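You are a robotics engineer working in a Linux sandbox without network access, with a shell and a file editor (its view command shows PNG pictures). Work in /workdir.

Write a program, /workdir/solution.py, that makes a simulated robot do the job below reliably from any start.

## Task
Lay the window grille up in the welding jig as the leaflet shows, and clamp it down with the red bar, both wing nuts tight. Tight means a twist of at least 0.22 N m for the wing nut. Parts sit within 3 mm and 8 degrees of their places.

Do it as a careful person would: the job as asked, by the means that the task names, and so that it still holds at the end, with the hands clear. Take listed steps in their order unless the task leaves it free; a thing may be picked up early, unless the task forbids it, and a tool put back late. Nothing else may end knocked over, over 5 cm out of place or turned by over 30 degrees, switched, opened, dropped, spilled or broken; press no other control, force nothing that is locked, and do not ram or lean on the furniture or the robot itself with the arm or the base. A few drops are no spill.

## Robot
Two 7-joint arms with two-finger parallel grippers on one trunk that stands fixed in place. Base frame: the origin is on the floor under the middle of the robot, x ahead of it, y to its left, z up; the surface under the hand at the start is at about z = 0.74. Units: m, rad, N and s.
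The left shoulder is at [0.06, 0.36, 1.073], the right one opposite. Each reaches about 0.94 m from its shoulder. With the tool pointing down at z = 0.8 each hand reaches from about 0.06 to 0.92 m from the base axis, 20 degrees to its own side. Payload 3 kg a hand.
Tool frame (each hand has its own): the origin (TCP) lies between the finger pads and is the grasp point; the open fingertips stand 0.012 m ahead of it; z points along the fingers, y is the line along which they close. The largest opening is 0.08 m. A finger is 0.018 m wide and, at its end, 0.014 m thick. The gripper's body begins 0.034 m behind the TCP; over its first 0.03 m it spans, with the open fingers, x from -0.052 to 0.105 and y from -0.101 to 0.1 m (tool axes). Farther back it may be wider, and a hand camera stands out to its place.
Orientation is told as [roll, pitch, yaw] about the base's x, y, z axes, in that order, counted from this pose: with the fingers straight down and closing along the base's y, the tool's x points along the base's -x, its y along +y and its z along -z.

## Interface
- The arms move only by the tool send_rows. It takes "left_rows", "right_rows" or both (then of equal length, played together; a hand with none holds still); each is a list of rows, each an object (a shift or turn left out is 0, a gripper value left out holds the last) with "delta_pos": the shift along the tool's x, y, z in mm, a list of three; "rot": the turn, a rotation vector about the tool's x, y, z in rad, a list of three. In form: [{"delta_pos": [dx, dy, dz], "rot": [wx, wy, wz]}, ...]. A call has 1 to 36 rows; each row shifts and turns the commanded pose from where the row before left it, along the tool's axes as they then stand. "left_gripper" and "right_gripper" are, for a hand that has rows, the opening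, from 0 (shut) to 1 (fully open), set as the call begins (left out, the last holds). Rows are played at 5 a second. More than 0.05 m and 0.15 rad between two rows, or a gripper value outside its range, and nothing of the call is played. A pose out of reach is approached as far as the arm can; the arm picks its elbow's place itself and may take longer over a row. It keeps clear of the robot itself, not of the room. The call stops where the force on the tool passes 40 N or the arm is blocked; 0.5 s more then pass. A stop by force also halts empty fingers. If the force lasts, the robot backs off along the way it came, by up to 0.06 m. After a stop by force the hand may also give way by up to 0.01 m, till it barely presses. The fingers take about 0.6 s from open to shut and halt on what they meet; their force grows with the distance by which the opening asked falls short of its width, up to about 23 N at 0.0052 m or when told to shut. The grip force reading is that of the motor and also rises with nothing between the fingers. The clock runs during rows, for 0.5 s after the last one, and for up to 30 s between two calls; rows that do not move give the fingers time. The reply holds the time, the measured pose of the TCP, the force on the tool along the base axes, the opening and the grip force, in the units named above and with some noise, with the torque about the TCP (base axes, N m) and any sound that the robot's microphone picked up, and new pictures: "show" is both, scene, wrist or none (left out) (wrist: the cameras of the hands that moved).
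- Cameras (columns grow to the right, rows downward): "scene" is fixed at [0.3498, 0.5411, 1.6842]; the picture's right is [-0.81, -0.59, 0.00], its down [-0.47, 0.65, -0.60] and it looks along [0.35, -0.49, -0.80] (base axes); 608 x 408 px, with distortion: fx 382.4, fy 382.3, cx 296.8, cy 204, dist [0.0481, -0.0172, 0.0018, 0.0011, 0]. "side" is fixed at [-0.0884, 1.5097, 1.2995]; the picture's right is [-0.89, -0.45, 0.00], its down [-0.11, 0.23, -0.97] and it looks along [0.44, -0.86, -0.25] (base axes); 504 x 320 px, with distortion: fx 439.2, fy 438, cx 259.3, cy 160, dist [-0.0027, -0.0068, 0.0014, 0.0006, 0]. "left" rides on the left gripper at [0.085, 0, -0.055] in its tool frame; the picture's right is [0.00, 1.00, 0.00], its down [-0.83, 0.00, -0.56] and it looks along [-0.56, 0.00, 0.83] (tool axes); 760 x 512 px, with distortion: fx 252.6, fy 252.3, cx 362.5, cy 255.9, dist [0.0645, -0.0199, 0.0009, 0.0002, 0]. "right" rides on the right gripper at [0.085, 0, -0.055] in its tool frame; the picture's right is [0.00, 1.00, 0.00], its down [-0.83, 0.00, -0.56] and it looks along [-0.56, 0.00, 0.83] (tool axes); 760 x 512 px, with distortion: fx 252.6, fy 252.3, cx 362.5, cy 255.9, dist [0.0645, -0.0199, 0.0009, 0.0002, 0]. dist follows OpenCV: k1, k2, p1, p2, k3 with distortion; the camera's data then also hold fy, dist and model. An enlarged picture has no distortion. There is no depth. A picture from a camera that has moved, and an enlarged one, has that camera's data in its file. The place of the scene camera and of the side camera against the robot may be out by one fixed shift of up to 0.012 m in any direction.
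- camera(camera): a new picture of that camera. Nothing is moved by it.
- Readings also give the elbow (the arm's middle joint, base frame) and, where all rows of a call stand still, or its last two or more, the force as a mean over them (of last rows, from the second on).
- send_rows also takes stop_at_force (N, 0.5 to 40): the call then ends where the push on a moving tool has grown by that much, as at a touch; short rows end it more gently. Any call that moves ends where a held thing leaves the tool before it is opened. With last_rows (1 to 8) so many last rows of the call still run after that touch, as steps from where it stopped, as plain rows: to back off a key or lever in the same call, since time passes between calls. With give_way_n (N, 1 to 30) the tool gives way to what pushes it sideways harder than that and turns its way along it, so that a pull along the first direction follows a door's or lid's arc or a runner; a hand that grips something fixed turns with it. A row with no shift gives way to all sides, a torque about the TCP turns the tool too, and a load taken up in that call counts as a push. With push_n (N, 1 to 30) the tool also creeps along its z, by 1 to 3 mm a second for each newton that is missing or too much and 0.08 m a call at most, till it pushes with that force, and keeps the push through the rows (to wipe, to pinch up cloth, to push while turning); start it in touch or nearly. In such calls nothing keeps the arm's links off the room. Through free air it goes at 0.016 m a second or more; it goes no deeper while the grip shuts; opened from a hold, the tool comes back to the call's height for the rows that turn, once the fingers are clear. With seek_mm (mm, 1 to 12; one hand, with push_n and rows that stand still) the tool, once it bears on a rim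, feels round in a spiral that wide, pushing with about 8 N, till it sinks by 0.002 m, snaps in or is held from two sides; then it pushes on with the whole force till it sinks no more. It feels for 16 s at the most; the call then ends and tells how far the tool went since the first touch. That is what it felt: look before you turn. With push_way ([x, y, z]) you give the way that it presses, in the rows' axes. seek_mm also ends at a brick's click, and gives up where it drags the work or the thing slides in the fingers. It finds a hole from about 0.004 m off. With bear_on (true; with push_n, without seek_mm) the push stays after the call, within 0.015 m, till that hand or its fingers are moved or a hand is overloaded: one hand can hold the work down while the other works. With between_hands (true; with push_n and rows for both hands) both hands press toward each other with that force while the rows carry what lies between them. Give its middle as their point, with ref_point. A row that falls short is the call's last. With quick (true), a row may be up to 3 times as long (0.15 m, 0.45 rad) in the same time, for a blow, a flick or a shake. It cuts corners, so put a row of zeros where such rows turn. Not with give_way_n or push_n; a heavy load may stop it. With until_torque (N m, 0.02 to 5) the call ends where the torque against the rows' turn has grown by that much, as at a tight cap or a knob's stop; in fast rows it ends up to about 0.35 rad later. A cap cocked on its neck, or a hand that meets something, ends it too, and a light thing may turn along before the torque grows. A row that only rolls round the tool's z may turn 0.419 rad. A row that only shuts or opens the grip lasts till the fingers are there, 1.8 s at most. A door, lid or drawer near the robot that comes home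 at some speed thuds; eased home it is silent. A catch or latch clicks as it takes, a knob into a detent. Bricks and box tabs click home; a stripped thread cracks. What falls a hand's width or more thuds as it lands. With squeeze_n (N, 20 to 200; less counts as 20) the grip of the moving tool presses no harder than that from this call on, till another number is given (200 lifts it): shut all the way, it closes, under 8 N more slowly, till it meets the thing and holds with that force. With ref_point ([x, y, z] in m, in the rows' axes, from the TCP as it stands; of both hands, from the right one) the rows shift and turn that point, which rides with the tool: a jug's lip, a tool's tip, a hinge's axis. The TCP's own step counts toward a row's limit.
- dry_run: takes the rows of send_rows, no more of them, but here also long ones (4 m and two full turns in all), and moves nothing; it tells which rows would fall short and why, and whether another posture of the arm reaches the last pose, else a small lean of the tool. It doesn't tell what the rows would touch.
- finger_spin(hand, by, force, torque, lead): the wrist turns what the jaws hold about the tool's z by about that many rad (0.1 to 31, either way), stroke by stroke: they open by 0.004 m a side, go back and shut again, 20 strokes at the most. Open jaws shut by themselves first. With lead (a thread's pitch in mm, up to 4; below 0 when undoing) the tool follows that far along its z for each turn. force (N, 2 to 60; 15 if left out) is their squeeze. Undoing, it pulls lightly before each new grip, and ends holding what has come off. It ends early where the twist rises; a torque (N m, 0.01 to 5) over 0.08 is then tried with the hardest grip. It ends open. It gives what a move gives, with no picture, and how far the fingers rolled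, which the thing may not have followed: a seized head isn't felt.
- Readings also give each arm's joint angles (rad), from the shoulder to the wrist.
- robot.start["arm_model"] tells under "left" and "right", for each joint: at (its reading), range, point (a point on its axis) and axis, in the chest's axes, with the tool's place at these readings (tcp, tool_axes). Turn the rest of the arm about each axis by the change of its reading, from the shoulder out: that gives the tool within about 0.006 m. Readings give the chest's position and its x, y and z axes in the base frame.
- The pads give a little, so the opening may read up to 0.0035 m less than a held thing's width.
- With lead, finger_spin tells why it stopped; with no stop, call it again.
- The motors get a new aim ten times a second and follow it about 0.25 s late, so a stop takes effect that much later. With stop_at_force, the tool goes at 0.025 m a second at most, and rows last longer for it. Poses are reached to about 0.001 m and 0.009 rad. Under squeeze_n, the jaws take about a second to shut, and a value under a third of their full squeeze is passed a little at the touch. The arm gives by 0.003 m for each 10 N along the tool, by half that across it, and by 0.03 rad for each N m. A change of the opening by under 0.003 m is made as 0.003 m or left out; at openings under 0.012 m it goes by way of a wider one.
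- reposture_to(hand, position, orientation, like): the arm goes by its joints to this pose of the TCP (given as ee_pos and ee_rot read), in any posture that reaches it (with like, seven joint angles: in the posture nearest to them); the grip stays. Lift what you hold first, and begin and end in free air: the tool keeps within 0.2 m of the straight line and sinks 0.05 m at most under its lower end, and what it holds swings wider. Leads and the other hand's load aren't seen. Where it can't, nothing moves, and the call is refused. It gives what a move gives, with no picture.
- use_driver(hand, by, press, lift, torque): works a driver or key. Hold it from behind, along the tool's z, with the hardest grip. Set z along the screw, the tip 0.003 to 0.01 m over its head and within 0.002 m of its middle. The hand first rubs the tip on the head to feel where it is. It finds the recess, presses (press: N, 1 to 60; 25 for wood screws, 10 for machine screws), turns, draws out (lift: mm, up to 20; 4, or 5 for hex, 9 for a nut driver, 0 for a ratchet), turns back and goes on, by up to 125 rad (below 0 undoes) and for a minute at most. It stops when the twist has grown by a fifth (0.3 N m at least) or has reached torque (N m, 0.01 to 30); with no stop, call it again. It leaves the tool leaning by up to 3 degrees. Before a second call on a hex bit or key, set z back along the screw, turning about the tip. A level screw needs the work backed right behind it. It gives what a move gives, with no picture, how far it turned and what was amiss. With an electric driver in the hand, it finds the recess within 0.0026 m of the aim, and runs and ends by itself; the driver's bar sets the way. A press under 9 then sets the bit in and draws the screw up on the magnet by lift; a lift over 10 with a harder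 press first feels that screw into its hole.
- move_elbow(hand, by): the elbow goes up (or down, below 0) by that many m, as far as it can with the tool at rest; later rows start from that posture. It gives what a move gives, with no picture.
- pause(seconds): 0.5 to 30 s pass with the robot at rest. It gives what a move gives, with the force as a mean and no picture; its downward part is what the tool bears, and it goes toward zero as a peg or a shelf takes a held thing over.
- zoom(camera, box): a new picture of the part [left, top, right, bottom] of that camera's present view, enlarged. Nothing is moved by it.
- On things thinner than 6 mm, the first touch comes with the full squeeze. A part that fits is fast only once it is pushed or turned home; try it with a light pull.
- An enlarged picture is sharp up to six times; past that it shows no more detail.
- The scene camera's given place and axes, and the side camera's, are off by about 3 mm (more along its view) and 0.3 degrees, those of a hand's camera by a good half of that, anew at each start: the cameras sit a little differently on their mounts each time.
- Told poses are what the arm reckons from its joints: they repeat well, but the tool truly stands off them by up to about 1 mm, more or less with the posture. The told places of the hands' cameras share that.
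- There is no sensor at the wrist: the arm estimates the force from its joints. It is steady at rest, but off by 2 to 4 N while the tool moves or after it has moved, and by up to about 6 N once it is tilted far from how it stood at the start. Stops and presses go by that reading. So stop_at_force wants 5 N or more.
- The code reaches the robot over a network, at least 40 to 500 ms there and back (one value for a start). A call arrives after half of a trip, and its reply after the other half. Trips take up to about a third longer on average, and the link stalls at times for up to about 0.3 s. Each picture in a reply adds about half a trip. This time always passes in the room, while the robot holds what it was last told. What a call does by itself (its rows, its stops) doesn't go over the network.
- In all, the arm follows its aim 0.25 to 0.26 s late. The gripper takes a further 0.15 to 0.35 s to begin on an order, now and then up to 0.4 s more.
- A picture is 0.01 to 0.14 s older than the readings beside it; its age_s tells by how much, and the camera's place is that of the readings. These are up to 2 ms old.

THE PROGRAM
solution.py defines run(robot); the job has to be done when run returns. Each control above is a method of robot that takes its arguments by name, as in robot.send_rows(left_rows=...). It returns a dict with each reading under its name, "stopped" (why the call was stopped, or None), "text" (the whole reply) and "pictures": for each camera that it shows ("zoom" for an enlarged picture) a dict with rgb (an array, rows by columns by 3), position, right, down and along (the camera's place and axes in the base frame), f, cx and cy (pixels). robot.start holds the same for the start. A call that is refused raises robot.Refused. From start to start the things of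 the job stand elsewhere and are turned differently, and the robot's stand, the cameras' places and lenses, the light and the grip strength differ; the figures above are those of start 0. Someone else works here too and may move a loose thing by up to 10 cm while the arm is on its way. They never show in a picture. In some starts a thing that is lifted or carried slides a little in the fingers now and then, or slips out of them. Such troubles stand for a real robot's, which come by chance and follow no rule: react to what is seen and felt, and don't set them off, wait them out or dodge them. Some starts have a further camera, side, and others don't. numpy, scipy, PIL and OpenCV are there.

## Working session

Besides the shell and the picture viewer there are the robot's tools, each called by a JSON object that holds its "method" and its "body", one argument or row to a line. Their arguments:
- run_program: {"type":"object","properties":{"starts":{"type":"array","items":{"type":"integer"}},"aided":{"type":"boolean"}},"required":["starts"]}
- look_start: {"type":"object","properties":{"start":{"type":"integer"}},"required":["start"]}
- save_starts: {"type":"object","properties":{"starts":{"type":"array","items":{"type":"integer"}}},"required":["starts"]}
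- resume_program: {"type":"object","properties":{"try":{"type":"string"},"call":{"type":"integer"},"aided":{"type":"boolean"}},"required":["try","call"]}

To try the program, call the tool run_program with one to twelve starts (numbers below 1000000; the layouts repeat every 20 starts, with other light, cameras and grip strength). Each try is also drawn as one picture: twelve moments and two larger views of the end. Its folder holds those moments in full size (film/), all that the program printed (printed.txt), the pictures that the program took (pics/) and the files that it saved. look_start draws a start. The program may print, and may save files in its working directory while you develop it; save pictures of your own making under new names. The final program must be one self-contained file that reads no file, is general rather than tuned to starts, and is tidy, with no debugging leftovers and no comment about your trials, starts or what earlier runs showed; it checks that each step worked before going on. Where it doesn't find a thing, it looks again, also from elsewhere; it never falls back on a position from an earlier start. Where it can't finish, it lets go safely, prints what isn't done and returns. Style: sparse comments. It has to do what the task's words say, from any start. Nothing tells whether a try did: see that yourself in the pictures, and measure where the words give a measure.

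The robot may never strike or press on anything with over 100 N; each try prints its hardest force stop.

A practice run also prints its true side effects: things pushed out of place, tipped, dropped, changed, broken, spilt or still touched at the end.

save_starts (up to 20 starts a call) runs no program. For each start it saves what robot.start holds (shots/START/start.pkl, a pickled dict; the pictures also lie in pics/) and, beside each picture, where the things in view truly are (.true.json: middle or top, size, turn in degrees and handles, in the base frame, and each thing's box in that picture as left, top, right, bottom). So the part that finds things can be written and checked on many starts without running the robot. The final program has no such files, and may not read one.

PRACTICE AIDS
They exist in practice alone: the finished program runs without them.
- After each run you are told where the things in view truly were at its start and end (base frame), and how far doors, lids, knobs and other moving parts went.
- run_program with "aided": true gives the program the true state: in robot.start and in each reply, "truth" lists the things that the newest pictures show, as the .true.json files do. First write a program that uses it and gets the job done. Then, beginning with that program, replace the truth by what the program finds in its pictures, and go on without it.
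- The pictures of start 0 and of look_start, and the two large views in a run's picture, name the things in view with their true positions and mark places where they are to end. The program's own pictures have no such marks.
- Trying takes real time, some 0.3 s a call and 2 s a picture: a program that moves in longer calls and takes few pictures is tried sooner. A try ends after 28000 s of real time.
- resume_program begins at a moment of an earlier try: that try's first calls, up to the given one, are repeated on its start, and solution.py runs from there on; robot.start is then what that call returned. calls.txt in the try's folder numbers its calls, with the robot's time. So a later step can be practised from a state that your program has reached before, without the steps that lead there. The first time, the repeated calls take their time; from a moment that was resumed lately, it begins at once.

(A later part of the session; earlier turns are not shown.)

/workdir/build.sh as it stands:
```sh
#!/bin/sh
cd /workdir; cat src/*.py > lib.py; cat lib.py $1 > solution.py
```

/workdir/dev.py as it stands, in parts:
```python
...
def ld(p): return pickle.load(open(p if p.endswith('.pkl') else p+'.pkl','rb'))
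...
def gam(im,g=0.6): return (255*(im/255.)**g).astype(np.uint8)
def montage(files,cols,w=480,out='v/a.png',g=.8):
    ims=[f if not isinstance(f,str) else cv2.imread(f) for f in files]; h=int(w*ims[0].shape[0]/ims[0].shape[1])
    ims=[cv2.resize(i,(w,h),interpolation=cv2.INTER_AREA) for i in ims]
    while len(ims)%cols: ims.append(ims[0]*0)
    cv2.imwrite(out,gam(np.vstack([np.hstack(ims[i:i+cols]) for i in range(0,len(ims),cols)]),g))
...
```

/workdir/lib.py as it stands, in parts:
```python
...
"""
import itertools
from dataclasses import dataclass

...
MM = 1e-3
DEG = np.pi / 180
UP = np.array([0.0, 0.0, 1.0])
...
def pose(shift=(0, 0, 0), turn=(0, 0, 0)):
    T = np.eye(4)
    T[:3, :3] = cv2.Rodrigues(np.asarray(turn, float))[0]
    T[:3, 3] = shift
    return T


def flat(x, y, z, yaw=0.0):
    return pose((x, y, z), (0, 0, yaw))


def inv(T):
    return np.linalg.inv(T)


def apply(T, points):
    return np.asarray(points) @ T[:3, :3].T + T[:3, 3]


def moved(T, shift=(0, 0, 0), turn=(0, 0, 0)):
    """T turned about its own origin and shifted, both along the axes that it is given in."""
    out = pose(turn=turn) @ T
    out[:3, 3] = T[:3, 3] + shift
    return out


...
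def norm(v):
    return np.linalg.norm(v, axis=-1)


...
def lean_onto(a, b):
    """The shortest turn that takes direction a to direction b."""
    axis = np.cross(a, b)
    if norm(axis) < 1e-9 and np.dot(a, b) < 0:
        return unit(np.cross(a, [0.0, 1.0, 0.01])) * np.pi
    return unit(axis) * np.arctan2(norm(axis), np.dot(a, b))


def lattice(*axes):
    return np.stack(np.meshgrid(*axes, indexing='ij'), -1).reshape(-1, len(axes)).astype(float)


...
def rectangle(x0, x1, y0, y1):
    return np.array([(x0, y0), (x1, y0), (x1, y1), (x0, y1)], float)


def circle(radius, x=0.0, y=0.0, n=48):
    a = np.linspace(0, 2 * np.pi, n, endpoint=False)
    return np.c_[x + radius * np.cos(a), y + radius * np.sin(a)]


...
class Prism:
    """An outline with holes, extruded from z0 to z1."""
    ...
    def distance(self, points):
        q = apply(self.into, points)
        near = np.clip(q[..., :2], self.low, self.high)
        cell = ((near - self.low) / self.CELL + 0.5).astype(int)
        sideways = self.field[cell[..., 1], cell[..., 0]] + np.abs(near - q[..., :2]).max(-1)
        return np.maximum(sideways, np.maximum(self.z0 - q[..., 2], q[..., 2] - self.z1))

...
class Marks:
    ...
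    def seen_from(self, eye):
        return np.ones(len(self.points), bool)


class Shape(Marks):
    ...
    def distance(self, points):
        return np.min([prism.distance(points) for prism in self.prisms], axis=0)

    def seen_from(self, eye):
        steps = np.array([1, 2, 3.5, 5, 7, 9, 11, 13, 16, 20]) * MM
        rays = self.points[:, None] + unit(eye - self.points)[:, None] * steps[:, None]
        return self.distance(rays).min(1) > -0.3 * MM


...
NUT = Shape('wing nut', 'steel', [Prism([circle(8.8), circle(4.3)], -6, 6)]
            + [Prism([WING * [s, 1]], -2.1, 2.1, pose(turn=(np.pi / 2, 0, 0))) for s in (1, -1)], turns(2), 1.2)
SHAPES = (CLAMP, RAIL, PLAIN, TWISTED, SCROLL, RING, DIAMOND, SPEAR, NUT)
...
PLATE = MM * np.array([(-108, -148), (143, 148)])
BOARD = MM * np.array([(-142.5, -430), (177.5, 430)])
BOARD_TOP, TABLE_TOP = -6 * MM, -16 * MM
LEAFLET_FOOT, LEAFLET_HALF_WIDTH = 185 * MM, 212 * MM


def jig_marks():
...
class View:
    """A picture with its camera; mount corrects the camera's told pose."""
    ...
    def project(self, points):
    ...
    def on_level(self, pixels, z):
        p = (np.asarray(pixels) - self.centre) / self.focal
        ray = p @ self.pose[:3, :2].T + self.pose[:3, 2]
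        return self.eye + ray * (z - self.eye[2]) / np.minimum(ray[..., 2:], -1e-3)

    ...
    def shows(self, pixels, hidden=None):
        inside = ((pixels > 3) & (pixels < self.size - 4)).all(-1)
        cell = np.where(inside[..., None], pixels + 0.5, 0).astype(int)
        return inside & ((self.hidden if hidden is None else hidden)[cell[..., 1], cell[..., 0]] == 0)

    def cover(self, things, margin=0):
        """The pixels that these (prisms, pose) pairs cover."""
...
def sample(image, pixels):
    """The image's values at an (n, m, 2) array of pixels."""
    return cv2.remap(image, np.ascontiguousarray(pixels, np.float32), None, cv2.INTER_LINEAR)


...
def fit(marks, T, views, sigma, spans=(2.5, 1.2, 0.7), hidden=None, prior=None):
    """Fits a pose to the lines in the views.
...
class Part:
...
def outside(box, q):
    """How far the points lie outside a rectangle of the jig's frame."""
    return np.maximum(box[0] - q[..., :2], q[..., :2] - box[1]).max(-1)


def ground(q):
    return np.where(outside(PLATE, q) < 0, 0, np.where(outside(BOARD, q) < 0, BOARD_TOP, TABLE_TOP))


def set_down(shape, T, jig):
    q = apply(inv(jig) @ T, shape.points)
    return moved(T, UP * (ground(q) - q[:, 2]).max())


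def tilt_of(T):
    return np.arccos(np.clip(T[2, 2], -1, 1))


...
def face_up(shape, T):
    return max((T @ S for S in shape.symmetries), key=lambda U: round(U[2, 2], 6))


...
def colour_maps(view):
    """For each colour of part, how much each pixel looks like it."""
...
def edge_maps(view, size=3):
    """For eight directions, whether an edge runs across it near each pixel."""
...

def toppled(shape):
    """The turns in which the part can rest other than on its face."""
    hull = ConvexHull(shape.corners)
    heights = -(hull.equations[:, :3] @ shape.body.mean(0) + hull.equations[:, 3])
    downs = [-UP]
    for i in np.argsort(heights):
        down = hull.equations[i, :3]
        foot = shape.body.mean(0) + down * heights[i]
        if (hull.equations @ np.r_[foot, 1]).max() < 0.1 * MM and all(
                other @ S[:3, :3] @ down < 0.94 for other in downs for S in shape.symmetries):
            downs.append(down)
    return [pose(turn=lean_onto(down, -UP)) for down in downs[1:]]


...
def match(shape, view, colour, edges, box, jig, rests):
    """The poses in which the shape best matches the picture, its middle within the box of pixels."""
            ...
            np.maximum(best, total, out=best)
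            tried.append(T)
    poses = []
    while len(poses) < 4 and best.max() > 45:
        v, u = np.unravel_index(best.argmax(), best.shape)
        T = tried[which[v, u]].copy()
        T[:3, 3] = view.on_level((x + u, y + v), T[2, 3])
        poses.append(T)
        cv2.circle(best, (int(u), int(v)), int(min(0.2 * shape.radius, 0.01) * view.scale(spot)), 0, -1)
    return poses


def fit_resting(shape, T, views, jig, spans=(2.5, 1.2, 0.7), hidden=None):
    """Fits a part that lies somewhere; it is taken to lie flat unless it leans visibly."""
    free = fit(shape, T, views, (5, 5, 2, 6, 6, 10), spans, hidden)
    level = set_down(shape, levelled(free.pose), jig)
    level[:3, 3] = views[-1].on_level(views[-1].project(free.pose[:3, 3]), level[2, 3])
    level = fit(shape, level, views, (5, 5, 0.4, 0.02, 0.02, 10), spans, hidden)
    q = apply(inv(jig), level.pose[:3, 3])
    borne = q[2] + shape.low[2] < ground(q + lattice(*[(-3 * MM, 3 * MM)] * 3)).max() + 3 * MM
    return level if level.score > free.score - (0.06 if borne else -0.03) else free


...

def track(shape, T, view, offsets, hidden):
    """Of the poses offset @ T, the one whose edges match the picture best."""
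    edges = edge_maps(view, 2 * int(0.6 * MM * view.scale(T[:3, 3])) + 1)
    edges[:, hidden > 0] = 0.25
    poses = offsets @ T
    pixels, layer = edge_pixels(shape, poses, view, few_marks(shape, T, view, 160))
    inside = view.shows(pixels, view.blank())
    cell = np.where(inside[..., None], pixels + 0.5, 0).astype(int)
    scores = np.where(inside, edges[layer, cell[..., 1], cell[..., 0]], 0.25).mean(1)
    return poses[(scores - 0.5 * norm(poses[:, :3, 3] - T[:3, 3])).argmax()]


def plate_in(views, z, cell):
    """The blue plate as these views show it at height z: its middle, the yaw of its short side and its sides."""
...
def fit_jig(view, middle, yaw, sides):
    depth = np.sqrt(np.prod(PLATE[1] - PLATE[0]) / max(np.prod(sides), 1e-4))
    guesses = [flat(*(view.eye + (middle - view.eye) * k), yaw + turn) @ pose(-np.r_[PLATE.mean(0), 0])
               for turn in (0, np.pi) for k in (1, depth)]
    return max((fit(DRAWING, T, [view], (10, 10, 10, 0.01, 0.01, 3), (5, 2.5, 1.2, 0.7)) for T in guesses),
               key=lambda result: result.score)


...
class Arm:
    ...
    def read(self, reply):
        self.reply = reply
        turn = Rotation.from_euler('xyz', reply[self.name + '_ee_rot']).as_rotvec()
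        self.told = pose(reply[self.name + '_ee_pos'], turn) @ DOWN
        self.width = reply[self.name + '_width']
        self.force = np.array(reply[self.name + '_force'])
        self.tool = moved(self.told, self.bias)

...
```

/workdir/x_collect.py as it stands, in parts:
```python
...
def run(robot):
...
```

```bash
cd /workdir && cat src/30_arm.py; cat x_collect.py; cat dev.py; cat test_detect.py
```

```text
# ---------------------------------------------------------------- arms

DOWN = np.diag([-1.0, 1.0, -1.0, 1.0])
CAMERA = pose((0.085, 0, -0.055), (0, -np.arctan2(0.085, 0.125), 0)) @ pose(turn=(0, 0, np.pi / 2))
FULL_OPENING, FINGER_TIP, FINGER_HALF_WIDTH, FINGER_THICKNESS = 80 * MM, 11.7 * MM, 8.8 * MM, 14.3 * MM
ARM_LENGTH, WRIST_OFFSET, HAND_LENGTH = 0.7194, 0.088, 0.207
FINGER_SIDE = np.array([(-0.5, 11.7), (14.3, 11.7), (14.3, -5), (26.5, -24), (26.5, -34), (11, -34), (11, -23),
                        (17, -23), (7, -6), (-0.5, -6)])
FINGERS = [Prism([FINGER_SIDE * [s, 1]], -9.5, 9.5, pose(turn=unit(np.ones(3)) * 120 * DEG)) for s in (1, -1)]


def tool_at(point, yaw=0.0, pitch=0.0):
    return flat(*point, yaw) @ pose(turn=(0, pitch, 0)) @ DOWN


def finger_marks(width):
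    """Edges of the dark pads, and for each the direction away from the pad."""
    points, tangents, outward = [], [], []
    for s in (1, -1):
        face = width / 2 / MM
        for p, t, out in [(lattice([8.75], [s * (face + 9.45)], np.linspace(-3, 7, 16)), (0, 0, 1), (0, s, 0)),
                          (lattice(np.linspace(-6, 6, 16), [s * (face + 8.15)], [-5.3]), (1, 0, 0), (0, s, -1)),
                          (lattice([8.75], s * (face + np.linspace(1, 8, 8)), [10.0]), (0, 1, 0), (0, 0, 1))]:
            points += list(p * MM)
            tangents += [t] * len(p)
            outward += [out] * len(p)
    return Marks(np.array(points), np.array(tangents, float)), np.array(outward, float)


class Arm:
    def __init__(self, robot, name):
        self.robot, self.name = robot, name
        self.side = 1 if name == 'left' else -1
        start = robot.start
        self.shoulder = np.array(start['chest position']) + [0.06, 0.36 * self.side, 0]
        self.lens = View(robot.camera(camera=name)['pictures'][name])
        self.mount = np.eye(4)
        self.bias = np.zeros(3)
        self.read(start)

    def read(self, reply):
        self.reply = reply
        turn = Rotation.from_euler('xyz', reply[self.name + '_ee_rot']).as_rotvec()
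        self.told = pose(reply[self.name + '_ee_pos'], turn) @ DOWN
        self.width = reply[self.name + '_width']
        self.force = np.array(reply[self.name + '_force'])
        self.tool = moved(self.told, self.bias)

    # -- kinematics

    def middle_yaw(self, T):
        d = T[..., :3, 3] - self.shoulder
        return np.arctan2(d[..., 1], d[..., 0]) - self.side * 45 * DEG

    def roll(self, T):
        """How far the last joint stands from the middle of its range."""
        R = (T @ DOWN)[..., :3, :3]
        yaw = np.arctan2(R[..., 1, 0] - R[..., 0, 1], R[..., 0, 0] + R[..., 1, 1])
        return (yaw - self.middle_yaw(T) + np.pi) % (2 * np.pi) - np.pi

    def slack(self, T):
        """How much farther the arm could stretch from these tool poses."""
        axis = T[..., :3, 2]
        d = T[..., :3, 3] - HAND_LENGTH * axis - self.shoulder
        along = (d * axis).sum(-1)
        return ARM_LENGTH - np.hypot(norm(d - along[..., None] * axis) - WRIST_OFFSET, along)

    def path(self, goals, speed):
        """Poses one row apart that ease from the present pose through the goals."""
        poses = [self.tool]
        for goal in goals:
            a, b = (np.r_[T[:3, 3], lean_onto(-UP, T[:3, 2]), self.middle_yaw(T) + self.roll(T)]
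                    for T in (poses[-1], goal))
            d = b - a
            rows = int(np.ceil(max(norm(d[:3]) / (speed / 5), (norm(d[3:6]) + abs(d[6])) / 0.14, 1)))
            shares = np.r_[0.5, np.ones(rows - 1), 0.5]
            for q in a + np.cumsum(shares / rows)[:, None] * d:
                poses.append(pose(q[:3], q[3:6]) @ flat(0, 0, 0, q[6]) @ DOWN)
        return poses

    @staticmethod
    def rows(poses):
        steps = [inv(a) @ b for a, b in zip(poses, poses[1:])]
        return [{'delta_pos': (T[:3, 3] / MM).tolist(), 'rot': turn_between(np.eye(4), T).tolist()} for T in steps]

    # -- motion

    def play(self, rows, opening=None, **options):
        """Returns whether all rows were played in full."""
        if opening is not None:
            options[self.name + '_gripper'] = float(np.clip(opening / FULL_OPENING, 0, 1))
        for i in range(0, len(rows), 36):
            self.read(self.robot.send_rows(**{self.name + '_rows': rows[i:i + 36]}, **options))
            if self.reply['stopped'] or 'out of reach' in self.reply['text']:
                return False
        return True

    def go(self, *goals, speed=0.2, opening=None, **options):
        return self.play(self.rows(self.path(goals, speed)) + [{}] * 2, opening, **options)

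    def grip(self, opening):
        self.play([{}] * 5, opening)

    # -- camera

    def look(self, points, margin=0.0):
        """An enlarged picture that takes in these points."""
        self.lens.pose = self.tool @ CAMERA
        self.lens.eye = self.lens.pose[:3, 3]
        pixels, size = self.lens.project(points), self.lens.size
        border = margin * self.lens.scale(np.mean(points, axis=0))
        low, high = np.clip(pixels.min(0) - border, 0, size), np.clip(pixels.max(0) + border, 0, size)
        half = size / 2 * np.clip(((high - low) / size).max(), 1 / 5, 1)
        middle = np.clip((low + high) / 2, half, size - half)
        box = [int(round(v)) for v in np.r_[middle - half, middle + half]]
        view = View(self.robot.zoom(camera=self.name, box=box)['pictures']['zoom'], self.mount)
        self.tool = view.pose @ inv(CAMERA @ self.mount)
        self.bias = self.tool[:3, 3] - self.told[:3, 3]
        view.hidden = view.cover([([finger], self.tool @ pose((0, s * self.width / 2, 0)))
                                  for finger, s in zip(FINGERS, (1, -1))], 3)
        view.hidden[max(0, int(view.project(apply(self.tool, [0.02, 0, -0.031]))[1])):] = 1
        return view

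    def calibrate(self):
        """Finds how the camera sits on its mount from where it sees the open fingers."""
        marks, outward = finger_marks(FULL_OPENING)
        view = self.look(apply(self.tool, marks.points), 10 * MM)
        shifts = lattice(*[np.arange(-7, 7.1, 0.5) * MM] * 3)
        grey = view.log.mean(2)
        light, dark = (sample(grey, view.project(apply(self.tool, marks.points + s * outward) + shifts[:, None]))
                       for s in (0.5 * MM, -0.5 * MM))
        guess = moved(self.tool, shifts[np.clip(light - dark, -0.8, 0.8).sum(1).argmax()])
        seen = fit(marks, guess, [view], (3, 3, 3, 0.01, 0.01, 0.01), (1, 0.5), [view.blank()])
        if seen.score > 0.7:
            self.mount = self.mount @ inv(view.pose) @ self.tool @ inv(seen.pose) @ view.pose
        return seen.score > 0.7

    def vantage(self, target, distance, yaw=0.0):
        """The tool pose whose camera looks down on the target as steeply as the arm's reach allows."""
        for slant in np.arange(0, 50, 2) * DEG:
            eye = target + distance * np.array([-np.sin(slant) * np.cos(yaw), -np.sin(slant) * np.sin(yaw),
                                                np.cos(slant)])
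            T = tool_at(eye, yaw, 19 * DEG - slant) @ pose(-CAMERA[:3, 3])
            if self.slack(T) > 20 * MM:
                break
        return T
import pickle
def dump(name,obj): pickle.dump(obj,open(name+'.pkl','wb'))
def pack(v): return dict(rgb=v.rgb.astype(np.uint8),position=v.eye,right=v.pose[:3,0],down=v.pose[:3,1],along=v.pose[:3,2],f=v.focal[0],cx=v.centre[0]+.5,cy=v.centre[1]+.5,hidden=v.hidden)
def run(robot):
    L,R=Arm(robot,'left'),Arm(robot,'right'); T=robot.start['truth']; out={'T':T}
    from collections import Counter
    c=Counter(); nom={'twisted bar':[.157,.193],'plain bar':[.229,.265],'long rail':[.301,.337],'clamp bar':[.377]}
    for t in T:
        for y in nom.get(t['name'],[]): c[(round(t['centre'][0],3),round(t['centre'][1]-y,3))]+=1
    G=np.array([*c.most_common(1)[0][0],.756])+[-.0175,-.0255,0]; out['G']=G; s=''
    for A,tiles in((L,[(0,0,.3),(0,.33,.42)]),(R,[(0,0,.3),(-.17,-.31,.33),(.08,-.33,.33)])):
        for i,(x,y,d) in enumerate(tiles):
            P=G+[x,y,0]; ok=A.go(A.vantage(P,d,-A.side*.5 if i==0 else 0))
            if not ok: print(A.reply['text'][-300:])
            if i==0: ok=A.calibrate()
            v=A.look(P+lattice([-.55*d,.55*d],[-.6*d,.6*d],[0])); out[A.name[0]+str(i)]=pack(v)
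            if i==0:
                f=fit(DRAWING,flat(*G),[v],(5,5,5,.05,.05,2)); s+=f'{ok} {(A.mount[:3,3]*1e3).round(1)} {((f.pose[:3,3]-G)*1e3).round(1)} {f.score:.2f} | '
    print(s); dump('data',out)
from base import *
def ld(p): return pickle.load(open(p if p.endswith('.pkl') else p+'.pkl','rb'))
def rect(pic,o,a,b,ra,rb,res):
    u=np.arange(ra[0],ra[1],res); v=np.arange(rb[0],rb[1],res)
    P=np.array(o)+u[None,:,None]*np.array(a)+v[:,None,None]*np.array(b)
    uv=proj(pic,P).astype(np.float32)
    return cv2.remap(pic['rgb'],uv[...,0],uv[...,1],cv2.INTER_LINEAR)[:,:,::-1].copy()
def grid(im,ra,rb,res,st):
    ov=im.copy()
    for x in np.arange(np.ceil(ra[0]/st)*st,ra[1],st):
        c=int(round((x-ra[0])/res)); cv2.line(ov,(c,0),(c,im.shape[0]),(0,255,255),1)
    for y in np.arange(np.ceil(rb[0]/st)*st,rb[1],st):
        c=int(round((y-rb[0])/res)); cv2.line(ov,(0,c),(im.shape[1],c),(0,255,255),1)
    im=cv2.addWeighted(im,.75,ov,.25,0)
    for x in np.arange(np.ceil(ra[0]/st)*st,ra[1],st):
        c=int(round((x-ra[0])/res)); cv2.putText(im,f'{x*1000:.0f}',(c+1,10),0,.35,(255,0,0))
    for y in np.arange(np.ceil(rb[0]/st)*st,rb[1],st):
        c=int(round((y-rb[0])/res)); cv2.putText(im,f'{y*1000:.0f}',(0,c-1),0,.35,(255,0,0))
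    return im
def gam(im,g=0.6): return (255*(im/255.)**g).astype(np.uint8)
def montage(files,cols,w=480,out='v/a.png',g=.8):
    ims=[f if not isinstance(f,str) else cv2.imread(f) for f in files]; h=int(w*ims[0].shape[0]/ims[0].shape[1])
    ims=[cv2.resize(i,(w,h),interpolation=cv2.INTER_AREA) for i in ims]
    while len(ims)%cols: ims.append(ims[0]*0)
    cv2.imwrite(out,gam(np.vstack([np.hstack(ims[i:i+cols]) for i in range(0,len(ims),cols)]),g))
JB=[(.725,0),(.675,.1),(.725,0),(.725,0),(.675,.1),(.675,.05),(.775,.05),(.725,0),(.675,.05),(.775,0),(.675,.05),(.675,0),(.725,0),(.725,0),(.675,.1),(.725,-.05),(.775,.05),(.675,0),(.725,.05),(.725,.1)]
def Gof(i): return np.array([*JB[i%20],.756])+[-.0173,-.0255,0]
from dev import *
from lib import *
import glob,sys
np.set_printoptions(precision=1,suppress=True,linewidth=200)
for f in sorted(glob.glob('runs/006_*/data.pkl')):
    d=ld(f); G=d['G']; t0=time.time(); s=f[14:16]; hit=set(); 
    for h,ks in (('l',['l1']),('r',['r1','r2'])):
        v=View(d[h+'0']); v.hidden=d[h+'0']['hidden']; j=fit_jig(v,*plate_in([v],.756,MM)); jig=j.pose; s+=f' J{j.score:.2f}'
        for k in ks:
            v=View(d[k]); v.hidden=d[k]['hidden']
            for p in find_parts(v,jig):
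                c=[(norm(p.at-jig[:3,3]-t['centre']+G),i) for i,t in enumerate(d['T']) if p.shape.name in t['name']]
                if p.shape is NUT: s+=f' nut{p.score:.2f}/t{tilt_of(p.pose)/DEG:.0f}'+str((apply(inv(jig),p.at)*1000).round().astype(int)); continue
                e,i=min(c); dt=abs(tilt_of(p.pose)/DEG-d['T'][i]['tilt'])
                if e<.004: hit.add(i)
                if e>.0025 or dt>4 or p.score<.75: s+=f' [{p.shape.name} s{p.score:.2f} e{e*1000:.1f} dt{dt:.0f}]'
    print(s,'MISSED',[t['name'] for i,t in enumerate(d['T']) if i not in hit],f'{time.time()-t0:.0f}s',flush=True)
for i in range(20):
    m,yaw,sd=plate_in([View(p) for p in ld(f'shots/{i}/start')['pictures'].values()],.756,4*MM); print(((m-Gof(i))[:2]*1000).round(),end='')
```

```bash
cd /workdir && cat base.py && cat > t3.py <<'E'
from dev import *
ims=[]
for s in (42,47):
    d=ld(f'runs/006_start{s}/data')
    for k in ('l1','r1','r2'): ims.append(d[k]['rgb'][:,:,::-1].copy()); print(d[k]['rgb'].shape,d[k]['f'])
montage(ims,3,640)
E
python3 t3.py
```

```text
import numpy as np, pickle, time
import cv2
from scipy.spatial.transform import Rotation as Rot
R0=np.diag([-1.,1.,-1.])
def ori(yaw=0,pitch=0,roll=0):
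    return Rot.from_euler('xyz',[roll,pitch,yaw]).as_matrix()@R0
class Arm:
    def __init__(s,robot,name):
        s.r=robot; s.n=name; s.read(robot.start); s.p=s.mp.copy(); s.R=s.mR.copy()
    def read(s,rep):
        s.rep=rep
        s.mp=np.array(rep[s.n+'_ee_pos']); s.mR=Rot.from_euler('xyz',rep[s.n+'_ee_rot']).as_matrix()@R0
        s.w=rep[s.n+'_width']; s.F=np.array(rep[s.n+'_force'])
    def rows(s,p,R,step=0.045,p0=None,Ra=None):
        p0=s.p if p0 is None else p0; Ra=s.R if Ra is None else Ra
        rv=Rot.from_matrix(Ra.T@R).as_rotvec(); d=np.array(p)-p0
        n=int(max(1,np.ceil(np.linalg.norm(d)/step),np.ceil(np.linalg.norm(rv)/0.14)))
        out=[]; Rc=Ra
        for i in range(n):
            out.append({'delta_pos':(Rc.T@d/n*1000).tolist(),'rot':(rv/n).tolist()})
            Rc=Rc@Rot.from_rotvec(rv/n).as_matrix()
        return out
    def go(s,p,R=None,grip=None,step=0.045,**kw):
        R=s.R if R is None else R
        rows=s.rows(p,R,step)+[{},{}]
        for i in range(0,len(rows),36):
            a={s.n+'_rows':rows[i:i+36]}
            if grip is not None: a[s.n+'_gripper']=grip
            rep=s.r.send_rows(**a,**kw); s.read(rep)
            if rep['stopped'] or 'out of reach' in rep['text']:
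                print('STOP',rep['stopped'],[l for l in rep['text'].split('\n') if 'reach' in l]); s.p=s.mp.copy(); s.R=s.mR.copy(); return rep
        s.p=np.array(p,float); s.R=R
        return rep
def save(name,pic):
    pickle.dump(pic,open(name+'.pkl','wb'))
    cv2.imwrite(name+'.png',pic['rgb'][:,:,::-1])

def proj(pic,P):
    d=np.asarray(P,float)-pic['position']
    z=d@pic['along']; x=d@pic['right']/z; y=d@pic['down']/z
    if 'dist' in pic:
        k1,k2,p1,p2,k3=pic['dist']; r2=x*x+y*y; g=1+k1*r2+k2*r2*r2+k3*r2**3
        x,y=x*g+2*p1*x*y+p2*(r2+2*x*x), y*g+p1*(r2+2*y*y)+2*p2*x*y
    return np.stack([pic['cx']+pic['f']*x,pic['cy']+pic.get('fy',pic['f'])*y],-1)
def zoom_at(robot,cam,pic,P,k,name):
    u,v=proj(pic,P); H,W=pic['rgb'].shape[:2]; w,h=W/k/2,H/k/2
    u=np.clip(u,w,W-w); v=np.clip(v,h,H-h)
    z=robot.zoom(camera=cam,box=[int(u-w),int(v-h),int(u+w),int(v+h)])['pictures']['zoom']; save(name,z); return z
(511, 760, 3) 428.5
(511, 760, 3) 418.8
(511, 760, 3) 438.6
(511, 760, 3) 428.5
(511, 760, 3) 418.8
(511, 760, 3) 437.1
```

View /workdir/v/a.png

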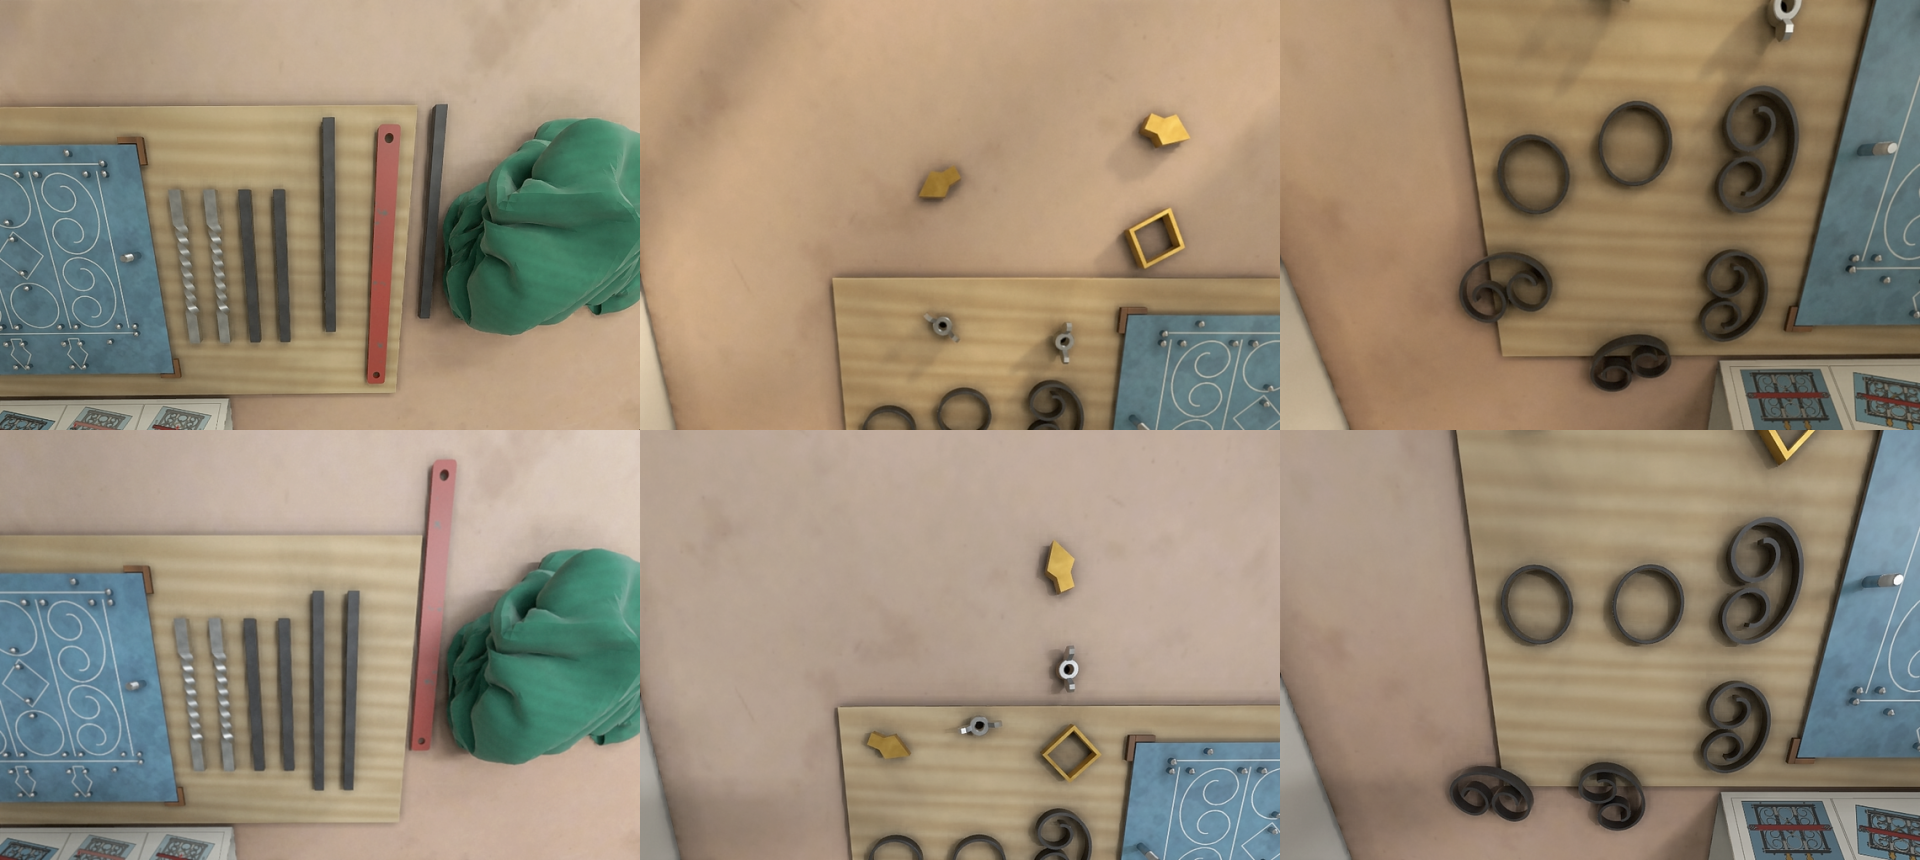

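```bash
cd /workdir && cat > t3.py <<'E'
from dev import *
from lib import *
import glob
d=ld('runs/006_start42/data'); 
for t in d['T']: print(t)
E
python3 t3.py | cut -c1-330 | head -20
```

```text
{'name': 'long rail', 'centre': [0.674, 0.431, 0.746], 'size': [0.012, 0.219, 0.012], 'yaw': -89.0, 'tilt': 0, 'foot_top_z': [0.74, 0.752]}
{'name': 'long rail', 'centre': [0.687, 0.318, 0.756], 'size': [0.012, 0.219, 0.012], 'yaw': -89.0, 'tilt': 0, 'foot_top_z': [0.75, 0.762]}
{'name': 'plain bar', 'centre': [0.725, 0.229, 0.756], 'size': [0.012, 0.168, 0.012], 'yaw': -90.0, 'tilt': 0, 'foot_top_z': [0.75, 0.762]}
{'name': 'plain bar', 'centre': [0.725, 0.265, 0.756], 'size': [0.012, 0.168, 0.012], 'yaw': -90.0, 'tilt': 0, 'foot_top_z': [0.75, 0.762]}
{'name': 'twisted bar', 'centre': [0.725, 0.157, 0.756], 'size': [0.012, 0.168, 0.012], 'yaw': -90.0, 'tilt': 0, 'foot_top_z': [0.75, 0.762]}
{'name': 'twisted bar', 'centre': [0.725, 0.193, 0.756], 'size': [0.012, 0.168, 0.012], 'yaw': -90.0, 'tilt': 0, 'foot_top_z': [0.75, 0.762]}
{'name': 'iron scroll', 'centre': [0.823, -0.235, 0.756], 'size': [0.056, 0.083, 0.012], 'yaw': -90.0, 'tilt': 0, 'foot_top_z': [0.75, 0.762]}
{'name': 'iron scroll', 'centre': [0.889, -0.33, 0.755], 'size': [0.056, 0.083, 0.012], 'yaw': 29.0, 'tilt': 15, 'foot_top_z': [0.738, 0.772]}
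{'name': 'iron scroll', 'centre': [0.811, -0.442, 0.756], 'size': [0.056, 0.083, 0.012], 'yaw': 15.0, 'tilt': 0, 'foot_top_z': [0.75, 0.762]}
{'name': 'iron scroll', 'centre': [0.709, -0.235, 0.756], 'size': [0.056, 0.083, 0.012], 'yaw': -90.0, 'tilt': 0, 'foot_top_z': [0.75, 0.762]}
{'name': 'iron ring', 'centre': [0.703, -0.329, 0.756], 'size': [0.056, 0.056, 0.012], 'yaw': 85.0, 'tilt': 0, 'foot_top_z': [0.75, 0.762]}
{'name': 'iron ring', 'centre': [0.723, -0.407, 0.756], 'size': [0.056, 0.056, 0.012], 'yaw': -90.0, 'tilt': 0, 'foot_top_z': [0.75, 0.762]}
{'name': 'brass diamond', 'centre': [0.529, -0.153, 0.746], 'size': [0.055, 0.055, 0.012], 'yaw': -16.0, 'tilt': 0, 'foot_top_z': [0.74, 0.752]}
{'name': 'brass spear tip', 'centre': [0.483, -0.353, 0.746], 'size': [0.024, 0.04, 0.012], 'yaw': -150.0, 'tilt': 0, 'foot_top_z': [0.74, 0.752]}
{'name': 'brass spear tip', 'centre': [0.44, -0.156, 0.746], 'size': [0.024, 0.04, 0.012], 'yaw': -19.0, 'tilt': 0, 'foot_top_z': [0.74, 0.752]}
{'name': 'clamp bar', 'centre': [0.725, 0.377, 0.754], 'size': [0.022, 0.284, 0.008], 'yaw': -90.0, 'tilt': 0, 'foot_top_z': [0.75, 0.758]}
```

```bash
cd /workdir && python3 - <<'E'
import re
s=open('src/25_detect.py').read()
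a=s.index('def fit_resting'); b=s.index('def track')
new='''def fit_resting(shape, T, views, jig, others=(), spans=(2.5, 1.2, 0.7), hidden=None):
    """Fits a part that lies somewhere; on clear, even ground it is taken to lie flat."""
    free = fit(shape, T, views, (5, 5, 2, 6, 6, 10), spans, hidden)
    rests = [np.eye(4)] + toppled(shape)
    down = max(((free.pose @ S @ inv(rest))[:3, 2] for S in shape.symmetries for rest in rests), key=lambda z: z[2])
    level = set_down(shape, moved(free.pose, turn=lean_onto(down, UP)), jig)
    level[:3, 3] = views[-1].on_level(views[-1].project(free.pose[:3, 3]), level[2, 3])
    level = fit(shape, level, views, (5, 5, 0.4, 0.02, 0.02, 10), spans, hidden)
    q, own = apply(inv(jig) @ level.pose, shape.points), apply(level.pose, shape.body)
    borne = q[:, 2].min() < ground(q.mean(0) + lattice(*[(-3 * MM, 3 * MM)] * 3)).min() + 3 * MM
    clear = outside(PLATE, q).min() > 0 and all(p.distance(own).min() > 0 for p in others)
    return level if level.score > free.score - (0.25 if borne and clear else 0.04 if borne else 0) else free


def tint_of(shape, T, view, colours):
    """How well the part's colour shows where it would lie, from 0 to 1."""
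    pixels = view.project(apply(T, shape.sparse))
    shown = view.shows(pixels)
    if shown.mean() < 0.85:
        return 0.0
    enough = {'iron': 0.75, 'red': 0.7, 'brass': 0.55, 'steel': 0.35}[shape.colour]
    return min(sample(colours[shape.colour], pixels[None, shown]).mean() / enough, 1) ** 2


def patches(view, mask, jig):
    """Boxes of pixels round the patches that are large enough for a part, with their extent."""
    mask = cv2.morphologyEx(mask.astype(np.uint8), cv2.MORPH_OPEN, np.ones((2, 2)))
    mask = cv2.morphologyEx(mask, cv2.MORPH_CLOSE, np.ones((7, 7)))
    for x, y, w, h, area in cv2.connectedComponentsWithStats(mask)[2][1:]:
        spot = view.on_level((x + w / 2, y + h / 2), jig[2, 3])
        scale = view.scale(spot)
        if 100 * MM ** 2 < area / scale ** 2 < 0.03 and outside(BOARD, apply(inv(jig), spot)) < 0.3:
            grow = int(6 * MM * scale)
            left, top = max(x - grow, 0), max(y - grow, 0)
            right, bottom = np.minimum((x + w + grow, y + h + grow), view.size)
            yield (left, top, right - left, bottom - top), np.hypot(w, h) / scale


def find_parts(view, jig, known=(), placed=(), shapes=SHAPES):
    """The loose parts in a view from above. Known ones are looked for where they were first."""
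    leaflet = view.cover([([LEAFLET_AREA], jig)])
    colours = {colour: m * (leaflet == 0) for colour, m in colour_maps(view).items()}
    edges, parts, searched = edge_maps(view), [], set()

    def judged(shape, T):
        if tint_of(shape, T, view, colours) < 0.25:
            return Part(shape, T, 0.0)
        result = fit_resting(shape, T, [view], jig, [*parts, *placed])
        return Part(shape, face_up(shape, result.pose), result.score * tint_of(shape, result.pose, view, colours))

    def accept(candidates):
        for part in sorted(candidates, key=lambda p: -p.score * p.shape.radius ** 0.4):
            own = apply(part.pose, part.shape.sparse)
            if part.score > 0.55 and all((p.distance(own) < MM).mean() < 0.1 for p in [*parts, *placed]):
                parts.append(part)

    accept([judged(p.shape, p.pose) for p in known if view.shows(view.project(p.at))])
    for upright, colour in itertools.product((True, True, False), ('red', 'iron', 'brass', 'steel')):
        taken = view.cover([(p.shape.prisms, p.pose) for p in [*parts, *placed]], 5)
        for box, extent in patches(view, (colours[colour] > 0.5) & (taken == 0), jig):
            if (upright, colour, box) not in searched:
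                searched.add((upright, colour, box))
                accept([judged(shape, T) for shape in shapes
                        if shape.colour == colour and extent > shape.radius * (0.7 if shape is NUT else 1.3)
                        and (upright or (shape.radius < 0.06 and extent < 4 * shape.radius))
                        for T in match(shape, view, colours[colour], edges, box, jig,
                                       [np.eye(4)] if upright else toppled(shape))])
    return parts


'''
s=s[:a]+new+s[b:]
s=s.replace('def toppled(shape):','@functools.cache\ndef toppled(shape):')
s=s.replace('''        cv2.circle(best, (int(u), int(v)), int(min(0.2 * shape.radius, 0.01) * view.scale(spot)), 0, -1)
''','''        cv2.circle(best, (int(u), int(v)), int(min(0.2 * shape.radius, 0.01) * view.scale(spot)), 0, -1)
        best[view.cover([(shape.prisms, T)])[y:y + h, x:x + w] > 0] = 0
''')
open('src/25_detect.py','w').write(s)
s=open('src/10_shapes.py').read()
s=s.replace('import itertools\n','import functools\nimport itertools\n')
s=s.replace("LEAFLET_FOOT, LEAFLET_HALF_WIDTH = 185 * MM, 212 * MM\n","LEAFLET_FOOT, LEAFLET_HALF_WIDTH = 185 * MM, 212 * MM\nLEAFLET_AREA = Prism([rectangle(182, 330, -218, 218)], -16, 10)\n")
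open('src/10_shapes.py','w').write(s)
E
cat > test_detect.py <<'E'
from dev import *
from lib import *
import glob,sys
from multiprocessing import Pool
cv2.setNumThreads(1)
np.set_printoptions(precision=1,suppress=True,linewidth=200)
def one(f):
    d=ld(f); G=d['G']; t0=time.time(); s=f[14:16]; hit=set(); ims=[]
    for h,ks in (('l',['l1']),('r',['r1','r2'])):
        v=View(d[h+'0']); v.hidden=d[h+'0']['hidden']; j=fit_jig(v,*plate_in([v],.756,MM)); jig=j.pose
        for k in ks:
            v=View(d[k]); v.hidden=d[k]['hidden']
            for p in find_parts(v,jig):
                c=[(norm(p.at-jig[:3,3]-t['centre']+G),i) for i,t in enumerate(d['T']) if p.shape.name in t['name']]
                if p.shape is NUT: s+=f' nut{p.score:.2f}/t{tilt_of(p.pose)/DEG:.0f}'+str((apply(inv(jig),p.at)*1000).round().astype(int)); continue
                e,i=min(c); dt=abs(tilt_of(p.pose)/DEG-d['T'][i]['tilt'])
                if e<.004: hit.add(i)
                if e>.0025 or dt>4 or p.score<.75: s+=f' [{k} {p.shape.name} s{p.score:.2f} e{e*1000:.1f} dt{dt:.0f}]'
    return s+' MISSED '+str([t['name'] for i,t in enumerate(d['T']) if i not in hit])+f' {time.time()-t0:.0f}s'
for r in Pool(2).imap(one,sorted(glob.glob('runs/006_*/data.pkl'))): print(r,flush=True)
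E
./build.sh x_collect.py; export OMP_NUM_THREADS=1 OPENBLAS_NUM_THREADS=1; time python3 test_detect.py
```

```text
42 [l1 long rail s0.92 e3.8 dt0] [l1 long rail s0.98 e3.0 dt0] [l1 plain bar s0.72 e3.4 dt0] [l1 plain bar s0.92 e2.7 dt0] [l1 twisted bar s0.68 e217.1 dt12] [l1 twisted bar s0.85 e3.7 dt0] nut0.58/t180[  5 334  10] nut0.72/t0[ -99 -325    0] nut0.73/t0[ -83 -208    0] MISSED ['twisted bar', 'iron scroll'] 31s
43 [l1 plain bar s0.85 e0.7 dt7] [r1 spear tip s0.90 e0.9 dt4] nut0.68/t0[-171 -229  -10] nut0.70/t0[ -74 -418    0] [r2 ring s0.61 e1.3 dt1] [r2 scroll s0.63 e2.8 dt0] [r2 scroll s0.64 e3.3 dt1] nut0.73/t0[ -73 -419    0] MISSED ['twisted bar'] 27s
44 [l1 plain bar s0.68 e0.7 dt0] [r1 diamond s0.70 e0.2 dt0] [r1 spear tip s0.87 e1.5 dt4] nut0.62/t0[-198 -215  -10] nut0.57/t124[-137 -453   -5] [r2 ring s0.61 e4.4 dt0] [r2 ring s0.72 e0.7 dt0] MISSED ['twisted bar', 'iron scroll', 'iron scroll', 'iron ring'] 29s
46 [l1 long rail s0.88 e5.7 dt0] [l1 plain bar s0.63 e1.7 dt0] [r1 ring s0.57 e2.7 dt2] [r1 spear tip s0.87 e5.4 dt28] nut0.62/t0[-177 -237  -10] nut0.68/t0[-185 -185  -10] nut0.69/t124[ -10 -175    5] nut0.59/t90[ -16 -240    3] [r2 ring s0.72 e1.0 dt0] MISSED ['long rail', 'twisted bar', 'iron scroll', 'brass spear tip'] 27s
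47 [l1 plain bar s0.63 e0.5 dt0] nut0.79/t0[-175 -216  -10] nut0.70/t0[-125 -297    0] [r2 scroll s0.68 e2.1 dt0] MISSED ['twisted bar', 'iron scroll', 'iron scroll', 'clamp bar'] 28s
48 [l1 plain bar s0.66 e0.8 dt0] nut0.65/t0[-117 -315    0] nut0.76/t0[ -95 -422    0] [r2 ring s0.56 e4.3 dt18] [r2 scroll s0.60 e2.5 dt0] [r2 scroll s0.68 e2.9 dt0] MISSED ['twisted bar', 'iron scroll', 'iron ring'] 28s
49 [l1 clamp bar s0.97 e0.8 dt10] [l1 long rail s0.93 e3.2 dt0] [l1 long rail s0.95 e2.5 dt16] [l1 plain bar s0.77 e0.8 dt9] [l1 twisted bar s0.60 e146.6 dt0] [r1 spear tip s0.75 e0.8 dt0] nut0.77/t0[ -92 -305    0] nut0.60/t51[ 17 -89  10] MISSED ['twisted bar', 'iron scroll', 'iron ring', 'brass diamond'] 27s
53 [l1 spear tip s0.65 e714.7 dt62] nut0.57/t0[-175 -416  -10] nut0.56/t0[-85 -36   6] nut0.75/t124[ -82 -455   -5] [r2 ring s0.59 e3.1 dt18] [r2 scroll s0.57 e3.9 dt0] [r2 scroll s0.68 e1.9 dt0] MISSED ['plain bar', 'twisted bar', 'iron scroll'] 32s
56 [l1 plain bar s0.66 e0.7 dt0] nut0.59/t0[-170 -404  -10] nut0.66/t0[ -88 -404    0] [r2 spear tip s0.73 e0.6 dt0] MISSED ['twisted bar', 'iron scroll', 'iron scroll', 'iron ring'] 26s
57 [l1 plain bar s0.63 e0.3 dt0] nut0.70/t0[-184 -355  -10] nut0.77/t0[ -87 -373    0] [r2 scroll s0.60 e3.2 dt0] MISSED ['twisted bar', 'iron scroll'] 23s
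real	2m22.336s
user	4m16.208s
sys	0m2.482s
```

```bash
cd /workdir && cat >> dev.py <<'E'
def unpack(p):
    from lib import View
    v=View(p); v.hidden=p['hidden']; return v
def overlay(v,parts,k=2,g=.7):
    from lib import apply,inv
    im=cv2.resize(gam(v.rgb[:,:,::-1],g),None,fx=k,fy=k,interpolation=cv2.INTER_CUBIC)
    for p in parts:
        sh,T=(p.shape,p.pose) if hasattr(p,'shape') else p
        keep=sh.seen_from(apply(inv(T),v.eye))
        for u in v.project(apply(T,sh.points[keep])): cv2.circle(im,tuple(np.round(((u+.5)*k-.5)*4).astype(int).tolist()),3,(0,0,255),-1,shift=2)
        if hasattr(p,'score'): cv2.putText(im,f'{sh.name[:5]} {p.score:.2f}',tuple((v.project(T[:3,3])*k).astype(int).tolist()),0,.5,(255,255,0),1)
    return im
E
cat > t3.py <<'E'
from dev import *
from lib import *
import sys,cProfile
d=ld(f'runs/006_start{sys.argv[1]}/data'); rows=[]
def go():
  for k in sys.argv[2:]:
    v=unpack(d[k[0]+'0']); jig=fit_jig(v,*plate_in([v],.756,MM)).pose
    v=unpack(d[k]); ps=find_parts(v,jig); c=colour_maps(v)
    m=(np.dstack([c['iron'],c['steel'],np.maximum(c['red'],c['brass'])])*255).astype(np.uint8)
    rows+= [overlay(v,ps),m]
cProfile.run('go()','/tmp/prof'); import pstats; pstats.Stats('/tmp/prof').sort_stats('cumtime').print_stats(14)
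montage(rows,2,960,g=1)
E
export OMP_NUM_THREADS=1 OPENBLAS_NUM_THREADS=1; python3 t3.py 47 l1 r2 | cut -c1-130 | tail -18
```

```text
Traceback (most recent call last):
  File "/workdir/t3.py", line 11, in <module>
    cProfile.run('go()','/tmp/prof'); import pstats; pstats.Stats('/tmp/prof').sort_stats('cumtime').print_stats(14)
    ~~~~~~~~~~~~^^^^^^^^^^^^^^^^^^^^
  File "<string>", line 1, in <module>
  File "/workdir/t3.py", line 10, in go
    rows+= [overlay(v,ps),m]
    ^^^^
UnboundLocalError: cannot access local variable 'rows' where it is not associated with a value
```

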